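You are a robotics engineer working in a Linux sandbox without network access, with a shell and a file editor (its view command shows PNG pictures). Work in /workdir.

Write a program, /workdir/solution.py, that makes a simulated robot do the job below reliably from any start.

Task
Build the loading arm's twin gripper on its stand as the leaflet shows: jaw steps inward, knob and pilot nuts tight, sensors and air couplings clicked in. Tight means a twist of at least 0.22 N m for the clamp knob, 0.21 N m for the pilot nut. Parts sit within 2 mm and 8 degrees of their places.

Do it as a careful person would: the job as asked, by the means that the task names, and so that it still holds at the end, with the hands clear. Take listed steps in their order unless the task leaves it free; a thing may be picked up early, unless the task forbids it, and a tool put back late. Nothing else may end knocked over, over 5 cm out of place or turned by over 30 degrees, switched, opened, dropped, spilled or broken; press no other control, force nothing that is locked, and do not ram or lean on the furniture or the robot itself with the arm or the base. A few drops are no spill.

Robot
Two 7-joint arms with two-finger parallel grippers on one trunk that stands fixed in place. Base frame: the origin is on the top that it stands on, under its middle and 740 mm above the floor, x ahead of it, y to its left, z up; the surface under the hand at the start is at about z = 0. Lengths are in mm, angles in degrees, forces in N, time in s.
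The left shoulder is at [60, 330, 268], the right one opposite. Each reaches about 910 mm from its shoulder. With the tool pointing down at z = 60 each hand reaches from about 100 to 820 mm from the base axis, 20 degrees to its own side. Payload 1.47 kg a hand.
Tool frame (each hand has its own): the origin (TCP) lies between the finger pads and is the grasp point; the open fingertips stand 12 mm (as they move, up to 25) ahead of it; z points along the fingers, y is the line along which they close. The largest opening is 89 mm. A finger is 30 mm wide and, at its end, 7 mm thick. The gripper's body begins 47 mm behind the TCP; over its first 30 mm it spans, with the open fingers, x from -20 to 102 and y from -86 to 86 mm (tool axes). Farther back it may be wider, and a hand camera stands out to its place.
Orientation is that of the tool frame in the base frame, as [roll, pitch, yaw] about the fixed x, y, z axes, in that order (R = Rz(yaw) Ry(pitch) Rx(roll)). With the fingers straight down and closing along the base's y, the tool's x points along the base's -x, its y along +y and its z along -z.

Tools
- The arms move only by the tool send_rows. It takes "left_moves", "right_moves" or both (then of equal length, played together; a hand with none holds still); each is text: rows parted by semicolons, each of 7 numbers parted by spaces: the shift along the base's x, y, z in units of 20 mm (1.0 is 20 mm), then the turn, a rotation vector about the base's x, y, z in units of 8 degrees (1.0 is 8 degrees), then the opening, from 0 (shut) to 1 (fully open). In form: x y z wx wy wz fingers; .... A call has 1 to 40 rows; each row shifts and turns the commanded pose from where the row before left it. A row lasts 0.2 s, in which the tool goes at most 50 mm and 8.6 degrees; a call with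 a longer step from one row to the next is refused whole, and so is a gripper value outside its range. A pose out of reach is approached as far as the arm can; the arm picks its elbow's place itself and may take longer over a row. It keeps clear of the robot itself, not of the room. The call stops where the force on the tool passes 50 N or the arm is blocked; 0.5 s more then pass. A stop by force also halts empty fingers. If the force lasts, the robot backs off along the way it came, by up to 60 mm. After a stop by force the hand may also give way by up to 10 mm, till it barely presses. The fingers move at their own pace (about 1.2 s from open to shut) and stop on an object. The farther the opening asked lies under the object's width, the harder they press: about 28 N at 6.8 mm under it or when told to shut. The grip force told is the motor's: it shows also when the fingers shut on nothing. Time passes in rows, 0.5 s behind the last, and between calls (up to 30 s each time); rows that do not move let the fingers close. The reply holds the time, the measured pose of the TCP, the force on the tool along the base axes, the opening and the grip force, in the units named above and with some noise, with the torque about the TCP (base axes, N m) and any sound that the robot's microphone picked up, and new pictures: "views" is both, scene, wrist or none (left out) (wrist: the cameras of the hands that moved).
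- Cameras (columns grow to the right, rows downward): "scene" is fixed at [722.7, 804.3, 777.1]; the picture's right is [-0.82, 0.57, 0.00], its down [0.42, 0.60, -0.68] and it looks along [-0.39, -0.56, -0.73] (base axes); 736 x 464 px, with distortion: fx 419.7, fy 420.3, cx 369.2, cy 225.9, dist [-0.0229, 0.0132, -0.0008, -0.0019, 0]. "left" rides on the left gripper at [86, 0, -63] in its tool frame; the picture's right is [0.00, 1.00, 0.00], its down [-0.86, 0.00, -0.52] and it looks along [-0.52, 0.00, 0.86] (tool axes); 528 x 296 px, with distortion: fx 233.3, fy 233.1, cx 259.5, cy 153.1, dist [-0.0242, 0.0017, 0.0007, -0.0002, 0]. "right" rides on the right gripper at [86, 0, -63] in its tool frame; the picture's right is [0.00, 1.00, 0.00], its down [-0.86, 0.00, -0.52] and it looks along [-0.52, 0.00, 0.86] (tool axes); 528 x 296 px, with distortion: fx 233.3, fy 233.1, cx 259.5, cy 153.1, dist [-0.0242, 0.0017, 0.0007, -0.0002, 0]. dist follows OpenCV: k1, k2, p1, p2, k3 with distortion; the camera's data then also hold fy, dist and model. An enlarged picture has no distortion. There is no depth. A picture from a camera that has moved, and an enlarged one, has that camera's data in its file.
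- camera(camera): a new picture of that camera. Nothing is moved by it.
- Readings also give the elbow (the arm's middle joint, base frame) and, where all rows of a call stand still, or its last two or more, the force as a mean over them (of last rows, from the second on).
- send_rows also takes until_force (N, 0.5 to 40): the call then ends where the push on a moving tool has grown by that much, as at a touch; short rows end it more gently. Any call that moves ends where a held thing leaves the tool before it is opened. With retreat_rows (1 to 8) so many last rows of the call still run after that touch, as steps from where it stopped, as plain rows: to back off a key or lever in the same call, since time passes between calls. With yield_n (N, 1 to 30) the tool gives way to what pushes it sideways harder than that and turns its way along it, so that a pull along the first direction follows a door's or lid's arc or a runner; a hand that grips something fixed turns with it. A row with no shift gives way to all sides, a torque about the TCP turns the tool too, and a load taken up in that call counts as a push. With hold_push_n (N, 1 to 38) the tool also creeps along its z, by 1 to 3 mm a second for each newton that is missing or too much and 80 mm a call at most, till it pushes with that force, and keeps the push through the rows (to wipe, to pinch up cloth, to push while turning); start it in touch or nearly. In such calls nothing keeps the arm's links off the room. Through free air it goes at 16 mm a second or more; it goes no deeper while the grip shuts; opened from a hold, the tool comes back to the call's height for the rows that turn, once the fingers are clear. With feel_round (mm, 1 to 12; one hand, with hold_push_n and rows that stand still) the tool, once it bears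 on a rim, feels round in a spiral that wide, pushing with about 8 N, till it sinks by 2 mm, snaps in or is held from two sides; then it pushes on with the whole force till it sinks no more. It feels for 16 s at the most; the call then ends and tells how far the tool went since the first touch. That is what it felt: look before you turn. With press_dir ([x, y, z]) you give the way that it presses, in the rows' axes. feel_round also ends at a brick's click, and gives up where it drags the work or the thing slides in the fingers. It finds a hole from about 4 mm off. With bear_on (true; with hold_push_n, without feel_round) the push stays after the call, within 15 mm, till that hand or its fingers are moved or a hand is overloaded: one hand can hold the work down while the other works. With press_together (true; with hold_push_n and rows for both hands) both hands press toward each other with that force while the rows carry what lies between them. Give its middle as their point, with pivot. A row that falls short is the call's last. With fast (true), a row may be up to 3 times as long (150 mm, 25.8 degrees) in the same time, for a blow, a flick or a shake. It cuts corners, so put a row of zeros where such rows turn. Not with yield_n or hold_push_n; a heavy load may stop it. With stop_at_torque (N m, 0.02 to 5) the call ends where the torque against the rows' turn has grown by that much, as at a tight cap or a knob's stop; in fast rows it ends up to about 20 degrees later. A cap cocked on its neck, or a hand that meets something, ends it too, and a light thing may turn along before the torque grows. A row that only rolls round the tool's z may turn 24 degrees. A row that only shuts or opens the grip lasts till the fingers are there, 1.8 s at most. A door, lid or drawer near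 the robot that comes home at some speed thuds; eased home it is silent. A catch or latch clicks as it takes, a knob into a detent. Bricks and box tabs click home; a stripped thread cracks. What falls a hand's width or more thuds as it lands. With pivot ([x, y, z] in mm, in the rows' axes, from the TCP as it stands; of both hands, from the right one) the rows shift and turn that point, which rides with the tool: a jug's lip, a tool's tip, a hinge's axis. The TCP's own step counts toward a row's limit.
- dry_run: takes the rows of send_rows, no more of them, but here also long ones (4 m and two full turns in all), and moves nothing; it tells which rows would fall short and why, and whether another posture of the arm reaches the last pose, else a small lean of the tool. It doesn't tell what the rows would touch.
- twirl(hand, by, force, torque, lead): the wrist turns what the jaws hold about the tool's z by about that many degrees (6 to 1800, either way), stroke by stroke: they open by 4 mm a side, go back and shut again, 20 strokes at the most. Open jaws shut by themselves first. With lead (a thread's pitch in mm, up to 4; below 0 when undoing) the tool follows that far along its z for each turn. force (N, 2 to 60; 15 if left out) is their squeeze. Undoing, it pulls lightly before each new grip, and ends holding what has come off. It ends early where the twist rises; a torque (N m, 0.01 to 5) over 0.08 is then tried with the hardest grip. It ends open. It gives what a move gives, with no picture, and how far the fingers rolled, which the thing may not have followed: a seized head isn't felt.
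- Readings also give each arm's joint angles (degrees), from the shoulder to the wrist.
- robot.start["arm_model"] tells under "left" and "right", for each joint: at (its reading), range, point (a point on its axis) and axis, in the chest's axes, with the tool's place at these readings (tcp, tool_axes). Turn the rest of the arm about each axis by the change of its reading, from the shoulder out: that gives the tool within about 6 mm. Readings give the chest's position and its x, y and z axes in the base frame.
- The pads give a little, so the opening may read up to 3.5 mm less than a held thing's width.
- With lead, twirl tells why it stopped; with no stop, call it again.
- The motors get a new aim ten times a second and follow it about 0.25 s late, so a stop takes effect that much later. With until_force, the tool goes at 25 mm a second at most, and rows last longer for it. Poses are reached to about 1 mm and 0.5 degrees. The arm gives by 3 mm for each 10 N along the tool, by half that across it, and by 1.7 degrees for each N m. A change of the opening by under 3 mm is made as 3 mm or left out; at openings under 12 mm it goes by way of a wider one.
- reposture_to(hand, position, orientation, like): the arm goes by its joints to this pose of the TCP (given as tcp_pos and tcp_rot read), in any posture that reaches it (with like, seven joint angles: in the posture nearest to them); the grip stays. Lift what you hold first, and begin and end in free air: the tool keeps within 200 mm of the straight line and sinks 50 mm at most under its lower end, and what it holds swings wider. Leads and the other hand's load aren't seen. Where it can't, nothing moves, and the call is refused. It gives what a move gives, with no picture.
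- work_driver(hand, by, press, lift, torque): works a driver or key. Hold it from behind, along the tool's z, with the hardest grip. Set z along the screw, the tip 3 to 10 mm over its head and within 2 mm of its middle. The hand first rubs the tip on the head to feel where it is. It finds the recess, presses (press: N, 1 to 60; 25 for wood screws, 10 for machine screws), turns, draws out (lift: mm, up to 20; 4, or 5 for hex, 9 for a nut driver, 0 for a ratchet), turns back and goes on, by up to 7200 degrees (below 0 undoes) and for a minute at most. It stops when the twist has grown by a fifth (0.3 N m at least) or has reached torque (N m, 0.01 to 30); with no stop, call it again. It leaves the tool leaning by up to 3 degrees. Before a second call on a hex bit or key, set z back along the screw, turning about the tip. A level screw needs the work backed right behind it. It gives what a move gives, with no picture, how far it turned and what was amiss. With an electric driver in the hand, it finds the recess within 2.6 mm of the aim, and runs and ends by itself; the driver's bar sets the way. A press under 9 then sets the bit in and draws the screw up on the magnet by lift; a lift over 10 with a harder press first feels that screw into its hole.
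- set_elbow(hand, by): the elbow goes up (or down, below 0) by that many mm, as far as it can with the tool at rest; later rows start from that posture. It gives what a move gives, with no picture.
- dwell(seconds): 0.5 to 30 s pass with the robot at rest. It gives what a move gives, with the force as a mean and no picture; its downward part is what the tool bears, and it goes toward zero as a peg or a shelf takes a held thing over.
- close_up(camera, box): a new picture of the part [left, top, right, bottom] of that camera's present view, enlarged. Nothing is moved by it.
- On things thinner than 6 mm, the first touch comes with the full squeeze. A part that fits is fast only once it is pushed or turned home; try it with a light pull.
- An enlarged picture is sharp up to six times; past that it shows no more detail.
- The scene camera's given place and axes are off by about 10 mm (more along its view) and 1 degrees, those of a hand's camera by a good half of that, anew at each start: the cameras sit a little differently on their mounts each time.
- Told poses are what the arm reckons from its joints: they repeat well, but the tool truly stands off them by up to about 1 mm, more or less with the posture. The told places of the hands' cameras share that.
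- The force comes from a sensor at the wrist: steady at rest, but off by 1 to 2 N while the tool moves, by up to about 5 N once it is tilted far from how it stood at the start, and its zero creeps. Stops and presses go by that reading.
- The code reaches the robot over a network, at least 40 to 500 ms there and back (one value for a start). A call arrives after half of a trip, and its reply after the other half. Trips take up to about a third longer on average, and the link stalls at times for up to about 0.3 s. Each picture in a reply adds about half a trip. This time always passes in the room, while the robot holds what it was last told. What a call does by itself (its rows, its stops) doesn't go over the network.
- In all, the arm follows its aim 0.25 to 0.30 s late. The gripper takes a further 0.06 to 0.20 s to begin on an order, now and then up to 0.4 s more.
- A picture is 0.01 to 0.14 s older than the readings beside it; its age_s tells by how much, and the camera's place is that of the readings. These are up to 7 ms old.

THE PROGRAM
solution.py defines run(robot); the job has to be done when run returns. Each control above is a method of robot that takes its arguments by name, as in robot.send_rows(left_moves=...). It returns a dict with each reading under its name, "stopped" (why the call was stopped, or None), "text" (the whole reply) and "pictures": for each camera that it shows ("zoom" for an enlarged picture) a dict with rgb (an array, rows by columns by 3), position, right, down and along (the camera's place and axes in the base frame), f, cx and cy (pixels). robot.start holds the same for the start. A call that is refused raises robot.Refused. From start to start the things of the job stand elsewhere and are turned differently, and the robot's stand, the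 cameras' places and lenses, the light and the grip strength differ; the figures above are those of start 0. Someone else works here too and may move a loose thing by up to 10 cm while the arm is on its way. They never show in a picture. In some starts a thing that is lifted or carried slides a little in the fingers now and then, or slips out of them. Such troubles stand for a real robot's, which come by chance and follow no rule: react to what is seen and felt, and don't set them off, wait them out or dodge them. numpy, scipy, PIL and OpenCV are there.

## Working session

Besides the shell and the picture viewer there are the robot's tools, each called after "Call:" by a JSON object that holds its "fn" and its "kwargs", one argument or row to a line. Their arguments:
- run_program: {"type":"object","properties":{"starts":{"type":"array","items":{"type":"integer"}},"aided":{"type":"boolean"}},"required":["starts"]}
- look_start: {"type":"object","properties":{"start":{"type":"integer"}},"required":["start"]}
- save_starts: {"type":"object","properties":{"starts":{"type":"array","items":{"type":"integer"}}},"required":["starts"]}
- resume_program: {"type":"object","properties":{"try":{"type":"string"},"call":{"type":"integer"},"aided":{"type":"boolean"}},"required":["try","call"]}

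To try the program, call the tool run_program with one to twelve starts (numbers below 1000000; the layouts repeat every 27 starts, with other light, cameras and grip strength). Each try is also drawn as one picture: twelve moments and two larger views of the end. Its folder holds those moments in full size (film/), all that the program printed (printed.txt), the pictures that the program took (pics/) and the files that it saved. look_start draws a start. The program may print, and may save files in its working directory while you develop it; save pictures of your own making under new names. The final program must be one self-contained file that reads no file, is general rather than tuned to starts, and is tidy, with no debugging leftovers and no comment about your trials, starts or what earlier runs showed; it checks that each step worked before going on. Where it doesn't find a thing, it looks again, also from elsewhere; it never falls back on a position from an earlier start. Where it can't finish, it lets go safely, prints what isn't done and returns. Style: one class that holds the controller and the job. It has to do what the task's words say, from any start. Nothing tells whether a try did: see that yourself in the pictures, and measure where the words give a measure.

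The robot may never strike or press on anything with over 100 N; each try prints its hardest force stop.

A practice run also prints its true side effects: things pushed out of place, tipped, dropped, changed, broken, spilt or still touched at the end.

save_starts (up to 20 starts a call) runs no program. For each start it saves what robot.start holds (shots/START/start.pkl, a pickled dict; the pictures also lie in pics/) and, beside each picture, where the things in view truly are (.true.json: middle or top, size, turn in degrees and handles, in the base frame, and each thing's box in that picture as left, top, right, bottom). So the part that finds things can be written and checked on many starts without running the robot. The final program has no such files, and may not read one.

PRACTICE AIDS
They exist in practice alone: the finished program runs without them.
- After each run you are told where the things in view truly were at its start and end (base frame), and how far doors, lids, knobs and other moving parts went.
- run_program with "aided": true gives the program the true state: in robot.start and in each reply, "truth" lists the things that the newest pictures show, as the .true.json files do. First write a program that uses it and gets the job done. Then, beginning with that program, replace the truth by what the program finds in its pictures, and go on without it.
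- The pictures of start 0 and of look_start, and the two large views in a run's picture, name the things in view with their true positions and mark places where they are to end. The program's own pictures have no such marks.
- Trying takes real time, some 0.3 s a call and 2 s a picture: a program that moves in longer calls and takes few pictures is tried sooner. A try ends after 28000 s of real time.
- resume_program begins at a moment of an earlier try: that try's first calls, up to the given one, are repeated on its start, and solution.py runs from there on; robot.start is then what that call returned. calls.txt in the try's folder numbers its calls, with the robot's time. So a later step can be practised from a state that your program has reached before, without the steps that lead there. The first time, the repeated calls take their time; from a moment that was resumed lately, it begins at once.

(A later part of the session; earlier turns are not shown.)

```bash
cd /workdir && sed -n 480,935p src/m_controller.py
```

```text
        while len(spots) < 5 and merit.max() > -np.inf:
            spots.append(points[merit.argmax()] * [1, 1, 0])
            merit[np.linalg.norm(points - spots[-1], axis=1) < 70] = -np.inf
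        return spots

    def plan_move(self, hand, thing, seatings=None):
        """A plan to lay a thing down in the clear, from where it can get nearer to its seat if one is given; or None."""
        kind, takes, spots = thing['kind'], self.takes(hand, thing), self.free_spots(hand, thing['kind'])
        boxes, main_boxes = self.obstacles(hand, thing), self.obstacles(self.main, thing)
        tipped = upset(kind, thing['pose'])

        def onward(goal):
            there = stances(self.main, kind, goal, main_boxes, STANDOFF)
            if lies_as_usual(kind, goal):
                return cheapest(kind, there, seatings)
            if upset(kind, goal) < tipped - 20:
                return dict(cost=60 + upset(kind, goal) / 3)
            better = (plan for way in ways_to_lay(kind, upset(kind, goal) - 20)
                      for plan in moves(self.main, kind, there, way, spots[:3], main_boxes))
            return next((dict(cost=60 + plan['cost']) for plan in better), None)

        for way in ways_to_lay(kind):
            found = itertools.islice(moves(hand, kind, takes, way, spots, boxes), 24)
            plans = (dict(plan, thing=thing, cost=plan['cost'] + further['cost']) for plan in found
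                     for further in [onward(plan['goal']) if seatings else dict(cost=0)] if further)
            best = min(itertools.islice(plans, 8), key=lambda plan: plan['cost'], default=None)
            if best:
                return best
        return None

    def plan_for(self, things, seatings):
        """The best plan to take one of some like parts to its seat or, failing that, to a better place; or None."""
        plans = [dict(plan, hand=self.main, thing=thing, goal=None) for thing in things
                 for plan in [cheapest(thing['kind'], self.takes(self.main, thing), seatings)] if plan]
        for hand, thing in itertools.product((self.hand, other(self.hand)), things):
            if all(plan['cost'] > (90 if plan['goal'] is None else 200) for plan in plans):
                plan = self.plan_move(hand, thing, seatings)
                plans += [dict(plan, cost=plan['cost'] + 20)] if plan else []
        return min(plans, key=lambda plan: plan['cost'], default=None)

    def plan_room(self, things):
        """A plan to move a neighbour away from a part that cannot be taken; or None."""
        nears = [near for thing in things for near in self.known(*COUNTS)
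                 if near is not thing and distances(thing['boxes'], middle_of(near)[None]).min() < 65]
        return next(filter(None, (self.plan_move(hand, near) for near in nears
                                  for hand in (self.hand, other(self.hand)))), None)

    def plan_drag(self, things):
        """A plan to drag a part that cannot be taken into the open; or None."""
        return next((plan for thing in things for hand in (self.hand, other(self.hand))
                     for plan in drags(hand, thing, self.obstacles(hand, thing), self.bias(hand, eager=False))), None)

    def choose(self, kind, seat):
        """A plan for getting a part, first of all one that lies on the stand; while there is none, the hands search."""
        while True:
            doubtful = [thing for thing in self.known(kind) if not thing['sure']]
            if self.lost:
                self.search_round(self.lost.pop())
            elif doubtful and self.short_of_parts(kind):
                self.study(max(doubtful, key=lambda thing: thing['edges']))
            else:
                self.forget(doubtful)
                things, seatings, stand = self.known(kind), self.seatings(kind, seat), bounds(self.assembly(), self.stand)
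                strays = [thing for thing in things if distances(stand, place(thing['pose'], CORNERS[kind])).min() < 4]
                plan = (self.plan_for(strays, seatings) or self.plan_drag(strays) or self.plan_for(things, seatings)
                        or self.plan_room(things) or self.plan_drag(things))
                if plan:
                    return plan
                if not self.searches:
                    raise Setback(f'no {kind} is found that can be taken')
                hand, farthest = self.searches.pop(0)
                self.use(hand)
                self.search(self.bench_points(40), farthest)

    # ------------------------------------------------------------ handling

    def approach(self, plan):
        """Brings a hand over a part and suits the plan to how it is seen to lie; returns the plan, or None."""
        self.use(plan['hand'])
        for _ in range(3):
            take, boxes = plan['take'], self.obstacles(self.hand)
            roomy = clearance(self.hand, take['over'], swept_balls(take['opening'], FULL_OPENING), boxes) > 6
            if not any(self.travel([take['over']], opening, [take['tool']])
                       for opening in [FULL_OPENING] * int(roomy) + [take['opening']]):
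                self.travel(self.resting_poses(self.hand)[:3])
                break
            thing = self.inspect(plan['thing'])
            if not thing:
                return None
            takes = self.takes(self.hand, thing)[1](plan['grip'])
            if not takes:
                break
            plan = dict(plan, thing=thing, take=takes[0])
            if np.less(gap(takes[0]['over'], self.tool()), (15, 25)).all():
                return plan
        self.shunned.append((self.hand, plan['take']['tool']))
        return None

    def drag(self, plan):
        """Drags a part into the open under the shut fingertips, and leaves it to be looked for there."""
        take, thing = plan['take'], plan['thing']
        self.use(plan['hand'])
        self.shunned.append((self.hand, take['tool']))
        if self.travel([take['over']], take['opening'], [take['tool']]):
            self.go(blend(take['tool'], take['over'], 0.2), 5, until_force=3)
            self.go(blend(take['tool'], take['over'], -0.1), 1.2, until_force=3)
            start = raised(self.aim[self.hand], -1.5)
            self.follow([start] + line(start, frame(*plan['shift']) @ start, 4), until_force=20)
            self.go(take['over'] @ inverse(take['tool']) @ self.aim[self.hand], 10, until_force=20)
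            self.forget([thing])
            self.lost.append(middle_of(thing) + plan['shift'] / 2)

    def fetch(self, kind, seat):
        """Gets a part into the main hand, held so that it can go to its seat; returns the stances there."""
        for _ in range(10):
            plan = self.choose(kind, seat)
            plan = self.drag(plan) if 'shift' in plan else self.approach(plan)
            if plan:
                self.grasp(plan)
                self.lift_clear((plan['take']['over'] - plan['take']['tool'])[:2, 3] / STANDOFF)
                if plan['goal'] is None:
                    return plan['puts']
                self.put_down([dict(put, goal=plan['goal']) for put in plan['puts'][:4]])
        raise Setback(f'no {kind} can be got')

    def regain(self, kind, seat):
        """Takes hold again of a part that has slipped onto its own seat; returns the stance there, or None."""
        point, self.slipped_at = self.slipped_at, None
        if point is None or self.hand != self.main or np.hypot(*(point - self.stand[:3] @ seat[:, 3])[:2]) > 90:
            return None
        seatings = self.seatings(kind, seat)
        plan = cheapest(kind, seatings, seatings)
        put = plan and plan['take']
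        if not put or not self.travel([raised(put['over'], 10)], put['opening'], [put['tool']]):
            return None
        height = self.seen_height(kind, seat)
        if height is None:
            return None
        self.grasp(dict(plan, thing=thing_at(kind, self.stand @ raised(seat, height)), goal=None,
                        take=dict(put, tool=raised(put['tool'], height))))
        self.lost.clear()
        return put

    def grasp(self, plan):
        """Comes down round a part and shuts the fingers on it."""
        thing, tool = plan['thing'], plan['take']['tool']
        kind, grip = thing['kind'], grips(thing['kind'])[plan['grip']]
        over = blend(plan['take']['over'], tool, 0.13)
        self.follow(line(self.aim[self.hand], over) + [over] * 4, plan['take']['opening'])
        self.go(tool, 5, until_force=7)
        around = gap(self.tool(), tool)[0] < 2.5
        if around:
            self.set_fingers(0)
        narrowest = grip['width'] if plan['goal'] is None else min(hold[2] for hold in HOLDS[kind])
        if not around or not narrowest - 4 < self.width() < grip['width'] + 2.5:
            self.shunned.append((self.hand, tool))
            self.lost.append(middle_of(thing))
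            thing.update(sure=kind == 'bar', studied=False)
            self.set_fingers(plan['take']['opening'])
            self.go(over, 10, until_force=15)
            raise Setback(f'the fingers do not get round the {kind} as planned')
        self.forget([thing])
        missed = place(inverse(self.tool()), tool[:3, 3]) * [1, 0, 1]
        self.held = dict(kind=kind, grip=grip, width=self.width(), origin=thing['pose'],
                         pose=frame(*missed) @ inverse(grip['pose']))

    def lift_clear(self, slant):
        """Lifts the held part off its place, drawing it away from whatever stands close to it."""
        start, boxes = self.aim[self.hand], self.obstacles(self.hand)
        balls = self.load_balls(CORNERS[self.held['kind']], self.width())

        def way(shift):
            return [frame(*shift * min(height / 2 - 1, 1) + slant * height, height) @ start
                    for height in (2, 3, 4, 10, 18, 28, 42, 56, 68)]

        def merit(shift):
            rooms = [clearance(self.hand, pose, balls, boxes) for pose in way(shift)[1:]]
            return np.clip(rooms, -2, 3).sum() - np.hypot(*shift) / 8

        shifts = [np.array(polar(length, angle)) for length in (4, 9, 16) for angle in range(0, 360, 45)]
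        self.follow(way(max([np.zeros(2)] + shifts, key=merit)))

    def let_go(self, opening, height):
        self.held = None
        self.set_fingers(opening)
        self.rise(height)

    def put_down(self, puts=()):
        """Sets the held part on the bench by the first stance that can be got to; failing all, where it is."""
        for put in itertools.islice(itertools.chain(puts, self.ways_down()), 10):
            if self.travel([raised(put['over'], 6)], onward=[put['tool']]):
                self.go(raised(put['tool'], 14), 5, until_force=9)
                self.go(raised(put['tool'], -2), 1.2, until_force=4)
                self.things.append(dict(thing_at(self.held['kind'], put['goal']), sure=True))
                self.let_go(put['opening'], STANDOFF)
                return
        self.go(raised(self.aim[self.hand], 10 - self.tool()[2, 3]), 5, until_force=5)
        kind = self.held['kind']
        self.let_go(self.width() + 8, STANDOFF)
        self.lose(kind, 'cannot be set down as planned')

    def ways_down(self):
        """Stances in which the held part, as it sits in the fingers, is put back or laid on the bench."""
        kind, origin, boxes = self.held['kind'], self.held['origin'], self.obstacles(self.hand)
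        goals = [origin] if kind == 'bar' or lies_as_usual(kind, origin) and origin[2, 3] < 9.5 else []
        goals += [rested(kind, frame(0, 0, 0, *way, yaw)[:3, :3], spot) for way in RESTING[kind]
                  for spot in self.free_spots(self.hand, kind) for yaw in range(0, period(kind, *way), 30)]
        grip = dict(self.held['grip'], pose=inverse(self.held['pose']))
        for goal in goals:
            for put in stances(self.hand, kind, goal, boxes, STANDOFF, skew=30, choice=[grip])[1](0)[:2]:
                yield dict(put, goal=goal)

    def see_held(self, view):
        """Measures how the held part sits; returns by how much it has sunk and turned between the pads."""
        kind, pivot = self.held['kind'], frame(z=fingertip(self.width()) - 6)

        def fitted(start, spread):
            def shifted(change):
                return pivot @ nudged(frame(), start + change) @ inverse(pivot) @ self.held['pose']

            sight = view, MODELS[kind], view['fingers'], lambda change: (view['tool'] @ shifted(change), view['pose'])
            change, shares = fit_edges([sight], spread + [2 if kind == 'body' else 0.05], [2.5, 2, 1.5, 1, 1, 0.7])
            return dict(pose=shifted(change), share=shares[0], slide=np.abs(start + change)[[2, 4]],
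                        edges=level_edges(view, MODELS[kind], view['tool'] @ shifted(change), view['fingers']))

        kept = dict(fitted(np.zeros(6), [0.4, 0.2, 0.3, 0.05, 0.3]), slide=np.zeros(2))
        moved = max((fitted(np.array([0, 0, sunk, 0, turned, 0]), [0.15 + abs(turned) / 40, 0.2, 2, 0.05, 3])
                     for sunk in (0, 3.5, 7) for turned in (0, -4, 4, -8, 8, -16, 16, -24, 24, -32, 32)),
                    key=lambda fit: fit['edges'])
        best = moved if moved['edges'] > 1.6 * kept['edges'] + 3 else kept
        self.held['pose'] = best['pose']
        return best['slide'] if best['share'] > 0.27 else np.full(2, np.inf)

    def see_stand(self, view, blockers=NOTHING):
        """The stand's pose as one view shows it, free of the arm's error there."""
        stand, share = fit_pose([view], self.assembly(), self.stand, [1.5, 1.5, 0.7, 0, 0, 0.15],
                                [2.5, 2, 1.5, 1, 1, 0.7], blockers)
        return stand if share > 0.2 and gap(stand, self.stand)[0] < 3 else self.stand

    def line_up(self, seat, puts):
        """Brings the held part to just over its seat; returns the stance in which it will be seated."""
        kind = self.held['kind']
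        put = next((put for put in puts[:4] if self.travel([put['over']], onward=[put['tool']])), None)
        if not put:
            raise Setback(f'the {kind} cannot be brought over its seat')
        for _ in range(3):
            part = self.tool() @ self.held['pose']
            spin = min(spins(kind), key=lambda spin: gap(self.stand @ seat @ spin, part)[1])
            view = self.look((part[:3, 3] + self.stand[:3] @ seat[:, 3]) / 2, 1.0 if kind == 'bar' else 1.4)
            sunk, turned = self.see_held(view)
            stand = self.see_stand(view, bounds(MODELS[kind], view['tool'] @ self.held['pose']))
            tool = stand @ seat @ spin @ inverse(self.held['pose'])
            room = clearance(self.hand, tool, hand_balls(round(self.width()) + 4), self.obstacles(self.hand))
            if (sunk or turned) and (room < 0 or sunk > 3 or turned > SLIDE_LIMIT.get(kind, 4)):
                break
            if turned < 6:
                self.go(raised(tool, ENTRY[kind] + 6), 8)
                return dict(put, tool=tool)
            self.go(raised(tool, ENTRY[kind] + HOVER), 8)
        raise Setback(f'the {kind} has slid in the fingers')

    def short_of(self, tool):
        return self.tool()[2, 3] - tool[2, 3]

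    def press(self, force, rows=3, **options):
        self.follow([self.aim[self.hand]] * rows, hold_push_n=force, press_dir=[0, 0, -1], **options)

    def lower(self, tool, force):
        """Lowers the held part over a tool pose till it bears; tells whether it got down to that pose."""
        self.go(raised(tool, -8), 2.5, until_force=force)
        return abs(self.short_of(tool)) < 2.5

    def slide_home(self, kind, tool):
        """Lowers the held part along its guide, feeling for the way or turning a little where it catches."""
        for twist in (0, 0, *{'bar': (0.4, -0.4, 0.9, -0.9), 'body': (2, -2, 4.5, -4.5)}.get(kind, (0,))):
            aim = nudged(tool, np.r_[np.zeros(5), twist])
            self.go(raised(aim, min(self.short_of(tool) + 3, ENTRY[kind] + 6)), 8)
            if self.lower(aim, 12):
                return
            if not twist:
                self.press(12, feel_round=3)
                if self.lower(pose_of(np.r_[self.tool()[:2, 3], tool[2, 3]], tool[:3, :3]), 14):
                    return
        raise Setback(f'the {kind} does not go home')

    def slot_home(self, kind, tool):
        """Lowers the held jaw into its slot, shifting it across where it lands on the rim and along on the pin."""
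        axes, shift = (tool @ self.held['pose'])[:3, :2], np.zeros(2)
        trials = [itertools.cycle(step * np.array([1, -1, 0, 2, -2])) for step in (1.0, 0.75)]
        for _ in range(12):
            aim = frame(*axes @ shift) @ tool
            self.follow([raised(aim, min(self.short_of(tool) + 3, ENTRY[kind] + 5))] * 3)
            if self.lower(aim, 10):
                return
            if self.short_of(tool) < 0:
                break
            on_rim = int(self.short_of(tool) > 8.7)
            shift[on_rim] = next(trials[on_rim])
        raise Setback(f'the {kind} does not go home')

    def screw_home(self, kind, tool):
        """Sets the held part on its thread and turns it on till it is tight; takes it off again if it does not get so."""
        self.go(raised(tool, THREAD_TOP), 1.5, until_force=5)
        if self.short_of(tool) > ENTRY[kind] + 2.5:
            raise Setback(f'the {kind} does not meet its thread')
        terms = arm_terms(self.hand, self.aim[self.hand], self.joints()[6])
        self.follow(sweep(self.hand, terms, np.r_[terms[:5], max(terms[5], 75)]))
        held, self.held, turns = self.held, None, 0.0
        for _ in range(6):
            reply = self.twirl(kind, 1800, torque=TWIST, lead=LEAD)
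            turns += reply.get('fingers rolled', 0) / 360
            if 'torque asked' in (reply['stopped'] or ''):
                if turns > FEWEST_TURNS:
                    return
                break
            height = max(THREAD_TOP - LEAD * turns, 1)
            self.go(pose_of(raised(tool, height)[:3, 3], self.aim[self.hand][:3, :3]), until_force=6)
        for _ in range(4):
            self.twirl(kind, -1800, lead=-LEAD)
            if self.width() < held['width'] + 3:
                self.held, self.opening[self.hand] = held, 0
                break
        raise Setback(f'the {kind} does not run down its thread and get tight')

    def twirl(self, kind, by, **options):
        reply = self.call('twirl', hand=self.hand, by=by, force=20, **options)
        self.reset_aim()
        self.opening[self.hand] = self.width()
        if self.width() < 10:
            self.lose(kind, 'has come off its thread')
        return reply

    def push_straight(self, force):
        """Pushes down ever harder, making up for the arm's give to the side; tells whether something snapped in."""
        hand, start, rest, drift, snapped = self.hand, self.tool(), self.force(), np.zeros(3), False
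        for _ in range(10):
            moves = rows(frame(), [frame(*-drift[:2], -3.5)] * 4, self.opening[hand])
            reply = self.call('send_rows', views='none', **{f'{hand}_moves': moves})
            load, snapped = self.force() - rest, 'snap' in reply['text']
            if snapped or reply['stopped'] or load[2] > force:
                break
            drift = drift / 2 + self.tool()[:3, 3] - start[:3, 3] - ARM_GIVE * load
        self.reset_aim()
        return snapped

    def click_home(self, kind, tool):
        """Pushes the held plug into its socket till it snaps in; without a snap, a light pull tries it."""
        self.go(raised(tool, -2), 1.5, until_force=8)
        for _ in range(2):
            if self.short_of(tool) > 7.3:
                self.press(12, feel_round=3)
        if self.short_of(tool) > 7.3:
            raise Setback(f'the {kind} does not find its socket')
        held, self.held = self.held, None
        for _ in range(2):
            if self.push_straight(33):
                return
            self.set_fingers(held['width'] + 6)
            self.go(raised(tool, 5))
            self.set_fingers(0)
        if self.go(raised(self.aim[self.hand], 9), 1, until_force=6):
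            self.held = held
            raise Setback(f'the {kind} does not click in')

    def seen_height(self, kind, seat):
        """How far over its seat a part is seen to be; None if it is not seen there."""
        view = self.look(place(self.stand @ seat, MIDDLES[kind]), 1.0 if kind == 'bar' else 1.8)
        stand = self.see_stand(view, bounds(MODELS[kind], self.stand @ seat))
        blockers, fits = np.vstack([bounds(self.assembly(), stand), view['fingers']]), []
        for height in (0, 3.5, 6.5, 9.5, 13):
            pose, share = fit_pose([view], MODELS[kind], stand @ raised(seat, height), [0.3, 0.3, 0.7, 0.5, 0.5, 1.5],
                                   [2, 1.5, 1, 1, 0.7], blockers)
            merit = share * level_edges(view, MODELS[kind], pose, blockers) * (1 if height else 1.35)
            fits.append((merit, share, height and pose[2, 3] - stand[2] @ seat[:, 3]))
        _, share, height = max(fits)
        return height if share > 0.4 else None

    def confirm(self, seat, held, put):
        """Makes sure by sight, or else by feel, that a part has stayed on its seat; takes it back if it stands proud."""
        kind = held['kind']
        height = self.seen_height(kind, seat)
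        if height == 0:
            return
        self.go(raised(put['tool'], height or 0), 4, until_force=7)
        self.set_fingers(0)
        if abs(self.width() - held['width']) > 3:
            self.lose(kind, 'is not on its seat')
        self.held = held
        if height or not self.lower(put['tool'], 7):
            raise Setback(f'the {kind} stands proud of its seat')
        self.let_go(put['opening'], ENTRY[kind] + HOVER + 10)

    def recover(self):
        """Backs out after a setback, and lays down what the hand still holds."""
        if not self.held:
            self.set_fingers(min(max(self.opening[self.hand], self.width() + 8), FULL_OPENING))
        self.rise(max(10, 165 - self.tool()[2, 3]))
        if self.held:
            self.put_down()

    # ------------------------------------------------------------ the job

    def survey(self):
        """Measures the stand, and finds the leaflet and the parts."""
        self.use(self.main)
        self.find_leaflet()
        self.search(self.bench_points(40))

    def fit(self, kind, seat):
        """One step of the leaflet."""
        put = self.regain(kind, seat) or self.line_up(seat, self.fetch(kind, seat))
        held = self.held
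        self.shunned.append((self.hand, put['tool']))
        home = (self.screw_home if kind in SCREWS else self.click_home if kind in PLUGS
                else self.slot_home if kind == 'jaw' else self.slide_home)
        home(kind, put['tool'])
        self.let_go(max(put['opening'], self.width()), ENTRY[kind] + HOVER + 10)
        if kind not in SCREWS + PLUGS:
            self.confirm(seat, held, put)
        self.built.append((kind, seat))
        self.shunned.pop()
        if kind == 'bar':
            self.lost.append(held['origin'][:3, 3])

    def insist(self, step, *arguments):
        """Does a step, backing out and beginning it anew after a setback; tells whether it is done."""
        for attempt in range(10):
            try:
                if attempt:
                    self.recover()
                step(*arguments)
                return True
            except Setback as setback:
                print(f'Setback: {setback}.')
        return False

    def leave(self):
        if self.to_fit():
            self.recover()
        self.park()

    def run(self):
        try:
            if self.insist(self.find_stand) and self.insist(self.survey):
                for kind, seat in STEPS[len(self.built):]:
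                    self.searches = [(hand, reach) for reach in (560, 440, 360) for hand in (self.main, self.side)]
                    if not self.insist(self.fit, kind, seat):
                        break
        finally:
            if self.bench is not None:
                self.insist(self.leave)
            print(f'Not fitted: {", ".join(self.to_fit())}.' if self.to_fit() else 'The twin gripper is built.')


def run(robot):
    GripperBuilder(robot).run()
```

```bash
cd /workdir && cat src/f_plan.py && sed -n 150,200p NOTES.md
```

```text
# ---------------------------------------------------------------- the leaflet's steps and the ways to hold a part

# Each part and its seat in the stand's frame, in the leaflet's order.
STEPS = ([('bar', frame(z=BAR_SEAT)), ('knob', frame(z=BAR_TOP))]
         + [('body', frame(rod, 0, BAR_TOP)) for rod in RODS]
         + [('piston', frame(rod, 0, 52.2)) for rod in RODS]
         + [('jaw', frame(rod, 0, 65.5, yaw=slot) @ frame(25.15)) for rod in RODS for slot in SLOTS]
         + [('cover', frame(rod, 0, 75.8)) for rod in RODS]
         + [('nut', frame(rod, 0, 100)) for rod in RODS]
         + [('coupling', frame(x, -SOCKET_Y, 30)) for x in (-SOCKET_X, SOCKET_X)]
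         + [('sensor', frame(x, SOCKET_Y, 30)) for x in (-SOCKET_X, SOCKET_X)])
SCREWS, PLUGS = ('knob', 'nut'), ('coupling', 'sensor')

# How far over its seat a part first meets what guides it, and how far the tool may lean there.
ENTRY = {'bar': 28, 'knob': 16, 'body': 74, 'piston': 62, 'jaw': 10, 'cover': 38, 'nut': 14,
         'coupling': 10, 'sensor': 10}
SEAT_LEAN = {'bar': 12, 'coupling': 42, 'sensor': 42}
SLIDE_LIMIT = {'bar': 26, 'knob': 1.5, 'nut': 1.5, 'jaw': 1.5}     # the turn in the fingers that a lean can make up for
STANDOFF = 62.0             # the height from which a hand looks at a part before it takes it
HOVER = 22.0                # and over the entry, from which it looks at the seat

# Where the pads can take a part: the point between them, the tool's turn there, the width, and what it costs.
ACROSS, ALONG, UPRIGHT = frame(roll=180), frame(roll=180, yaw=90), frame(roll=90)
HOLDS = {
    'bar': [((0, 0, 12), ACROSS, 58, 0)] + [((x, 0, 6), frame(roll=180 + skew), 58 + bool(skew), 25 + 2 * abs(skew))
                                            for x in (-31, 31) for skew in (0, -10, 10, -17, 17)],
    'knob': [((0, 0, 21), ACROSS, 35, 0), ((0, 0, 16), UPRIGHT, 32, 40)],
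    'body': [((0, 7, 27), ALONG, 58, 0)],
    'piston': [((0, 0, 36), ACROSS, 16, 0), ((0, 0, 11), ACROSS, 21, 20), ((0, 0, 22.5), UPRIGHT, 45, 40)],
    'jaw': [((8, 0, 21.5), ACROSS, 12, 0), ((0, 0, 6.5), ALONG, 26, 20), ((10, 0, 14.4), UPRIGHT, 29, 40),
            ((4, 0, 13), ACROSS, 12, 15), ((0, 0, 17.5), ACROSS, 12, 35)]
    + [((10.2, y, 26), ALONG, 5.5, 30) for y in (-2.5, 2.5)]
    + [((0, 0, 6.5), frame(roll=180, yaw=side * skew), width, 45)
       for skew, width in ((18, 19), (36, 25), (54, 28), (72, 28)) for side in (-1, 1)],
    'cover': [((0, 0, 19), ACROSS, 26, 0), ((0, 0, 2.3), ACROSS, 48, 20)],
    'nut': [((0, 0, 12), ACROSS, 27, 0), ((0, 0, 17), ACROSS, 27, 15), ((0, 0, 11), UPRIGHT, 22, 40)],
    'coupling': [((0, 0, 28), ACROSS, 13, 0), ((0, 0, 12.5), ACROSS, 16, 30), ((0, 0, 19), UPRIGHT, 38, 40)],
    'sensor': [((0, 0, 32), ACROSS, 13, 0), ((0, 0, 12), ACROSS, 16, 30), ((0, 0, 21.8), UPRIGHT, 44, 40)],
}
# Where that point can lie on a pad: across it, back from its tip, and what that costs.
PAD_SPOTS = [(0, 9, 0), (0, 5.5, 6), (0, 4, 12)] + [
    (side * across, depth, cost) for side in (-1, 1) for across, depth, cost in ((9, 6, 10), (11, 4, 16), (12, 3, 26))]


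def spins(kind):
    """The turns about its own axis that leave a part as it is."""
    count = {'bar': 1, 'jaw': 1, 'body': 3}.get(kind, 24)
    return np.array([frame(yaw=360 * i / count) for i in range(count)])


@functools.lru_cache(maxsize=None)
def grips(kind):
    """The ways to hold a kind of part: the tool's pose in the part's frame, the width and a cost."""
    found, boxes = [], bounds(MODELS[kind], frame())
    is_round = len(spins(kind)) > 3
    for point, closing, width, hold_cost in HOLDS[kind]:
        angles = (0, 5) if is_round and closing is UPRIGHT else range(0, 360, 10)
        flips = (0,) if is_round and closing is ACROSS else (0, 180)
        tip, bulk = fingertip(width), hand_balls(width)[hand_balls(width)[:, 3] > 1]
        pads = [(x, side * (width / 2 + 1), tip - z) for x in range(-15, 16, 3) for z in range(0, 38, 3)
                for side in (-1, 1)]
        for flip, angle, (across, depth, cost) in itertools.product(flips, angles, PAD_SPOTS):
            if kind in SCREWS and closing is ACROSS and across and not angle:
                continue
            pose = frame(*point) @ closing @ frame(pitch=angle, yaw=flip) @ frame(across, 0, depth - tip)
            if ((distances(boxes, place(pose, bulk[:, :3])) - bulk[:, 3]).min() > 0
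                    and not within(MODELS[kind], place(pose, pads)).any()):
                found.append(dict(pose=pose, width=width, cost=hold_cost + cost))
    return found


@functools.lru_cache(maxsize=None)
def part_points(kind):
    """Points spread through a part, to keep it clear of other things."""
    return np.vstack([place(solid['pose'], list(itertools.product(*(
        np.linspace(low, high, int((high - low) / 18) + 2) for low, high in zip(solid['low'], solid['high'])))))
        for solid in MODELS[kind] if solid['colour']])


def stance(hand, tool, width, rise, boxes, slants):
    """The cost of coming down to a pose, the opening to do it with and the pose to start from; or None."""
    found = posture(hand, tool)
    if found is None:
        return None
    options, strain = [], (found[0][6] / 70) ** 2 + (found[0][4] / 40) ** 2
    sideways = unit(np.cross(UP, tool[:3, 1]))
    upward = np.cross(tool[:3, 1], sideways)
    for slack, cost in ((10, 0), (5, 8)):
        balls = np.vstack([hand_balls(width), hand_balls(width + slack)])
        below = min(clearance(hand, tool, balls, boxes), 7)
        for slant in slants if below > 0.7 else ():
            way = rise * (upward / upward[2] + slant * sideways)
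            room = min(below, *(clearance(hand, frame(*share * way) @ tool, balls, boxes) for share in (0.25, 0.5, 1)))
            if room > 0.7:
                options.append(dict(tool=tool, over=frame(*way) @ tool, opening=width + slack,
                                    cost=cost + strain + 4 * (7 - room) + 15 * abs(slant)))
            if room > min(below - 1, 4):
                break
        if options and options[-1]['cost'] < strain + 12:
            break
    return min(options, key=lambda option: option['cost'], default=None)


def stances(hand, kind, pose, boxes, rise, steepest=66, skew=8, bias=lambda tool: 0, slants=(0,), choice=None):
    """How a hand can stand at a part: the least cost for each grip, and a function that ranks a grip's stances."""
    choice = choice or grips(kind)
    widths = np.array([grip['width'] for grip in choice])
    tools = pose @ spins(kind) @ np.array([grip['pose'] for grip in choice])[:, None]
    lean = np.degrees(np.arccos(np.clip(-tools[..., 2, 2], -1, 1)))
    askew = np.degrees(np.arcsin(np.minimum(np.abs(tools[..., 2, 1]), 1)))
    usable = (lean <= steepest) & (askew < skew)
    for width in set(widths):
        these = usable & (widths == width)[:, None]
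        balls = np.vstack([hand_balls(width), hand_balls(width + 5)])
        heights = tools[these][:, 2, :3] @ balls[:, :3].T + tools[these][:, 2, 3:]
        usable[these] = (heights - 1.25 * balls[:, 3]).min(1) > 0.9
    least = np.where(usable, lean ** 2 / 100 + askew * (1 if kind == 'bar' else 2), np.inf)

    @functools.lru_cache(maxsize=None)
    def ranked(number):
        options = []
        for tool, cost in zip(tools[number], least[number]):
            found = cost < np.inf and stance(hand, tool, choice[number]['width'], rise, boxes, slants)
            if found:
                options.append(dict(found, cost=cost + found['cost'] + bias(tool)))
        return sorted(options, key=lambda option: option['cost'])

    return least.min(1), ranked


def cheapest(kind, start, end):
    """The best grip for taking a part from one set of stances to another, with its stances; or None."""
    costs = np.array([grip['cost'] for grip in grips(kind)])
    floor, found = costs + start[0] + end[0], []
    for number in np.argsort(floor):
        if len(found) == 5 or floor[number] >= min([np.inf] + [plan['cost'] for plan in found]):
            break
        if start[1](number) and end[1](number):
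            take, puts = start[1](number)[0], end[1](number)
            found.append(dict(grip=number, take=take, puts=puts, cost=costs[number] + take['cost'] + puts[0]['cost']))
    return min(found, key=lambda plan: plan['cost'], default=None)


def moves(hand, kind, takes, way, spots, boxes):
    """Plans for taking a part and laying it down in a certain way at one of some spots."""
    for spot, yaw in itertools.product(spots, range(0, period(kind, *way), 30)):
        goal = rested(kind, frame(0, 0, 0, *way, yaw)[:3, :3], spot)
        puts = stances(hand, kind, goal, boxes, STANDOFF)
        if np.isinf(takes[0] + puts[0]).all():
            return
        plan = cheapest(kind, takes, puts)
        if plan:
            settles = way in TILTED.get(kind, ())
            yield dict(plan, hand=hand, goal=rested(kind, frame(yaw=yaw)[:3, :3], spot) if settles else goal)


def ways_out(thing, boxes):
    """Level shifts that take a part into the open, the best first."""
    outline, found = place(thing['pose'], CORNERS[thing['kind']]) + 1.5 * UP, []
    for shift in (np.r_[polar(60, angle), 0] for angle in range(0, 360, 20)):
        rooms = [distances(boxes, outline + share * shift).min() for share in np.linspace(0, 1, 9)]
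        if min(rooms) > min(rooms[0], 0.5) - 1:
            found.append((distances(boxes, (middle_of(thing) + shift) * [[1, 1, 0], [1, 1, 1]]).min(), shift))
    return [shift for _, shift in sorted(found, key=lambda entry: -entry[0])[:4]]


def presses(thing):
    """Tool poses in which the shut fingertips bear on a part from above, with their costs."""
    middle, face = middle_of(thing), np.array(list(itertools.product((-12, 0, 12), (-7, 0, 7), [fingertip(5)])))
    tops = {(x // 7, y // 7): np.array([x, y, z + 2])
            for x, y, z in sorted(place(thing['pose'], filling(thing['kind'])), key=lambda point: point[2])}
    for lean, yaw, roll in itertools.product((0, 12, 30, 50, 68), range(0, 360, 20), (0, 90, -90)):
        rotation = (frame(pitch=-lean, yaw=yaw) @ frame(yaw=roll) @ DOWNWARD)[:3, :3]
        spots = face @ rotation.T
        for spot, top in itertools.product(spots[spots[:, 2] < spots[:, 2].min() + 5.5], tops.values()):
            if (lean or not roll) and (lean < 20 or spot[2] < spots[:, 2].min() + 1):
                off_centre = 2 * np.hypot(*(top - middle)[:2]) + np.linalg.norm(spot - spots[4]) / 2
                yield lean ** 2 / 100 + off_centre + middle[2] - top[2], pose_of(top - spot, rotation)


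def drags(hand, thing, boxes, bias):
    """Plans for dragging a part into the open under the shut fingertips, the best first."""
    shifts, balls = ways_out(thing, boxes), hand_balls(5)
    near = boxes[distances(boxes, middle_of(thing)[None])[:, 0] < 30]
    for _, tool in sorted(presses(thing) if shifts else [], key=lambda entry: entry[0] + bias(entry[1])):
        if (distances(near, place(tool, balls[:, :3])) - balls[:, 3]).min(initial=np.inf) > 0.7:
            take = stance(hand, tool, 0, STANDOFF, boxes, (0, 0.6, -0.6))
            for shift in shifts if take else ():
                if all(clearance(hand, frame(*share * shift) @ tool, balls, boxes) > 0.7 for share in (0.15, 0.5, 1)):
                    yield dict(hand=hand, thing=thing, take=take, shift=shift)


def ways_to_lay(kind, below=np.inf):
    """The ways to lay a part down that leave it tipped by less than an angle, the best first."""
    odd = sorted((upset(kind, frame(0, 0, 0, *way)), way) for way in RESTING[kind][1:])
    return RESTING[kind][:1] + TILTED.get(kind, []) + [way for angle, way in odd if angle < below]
```

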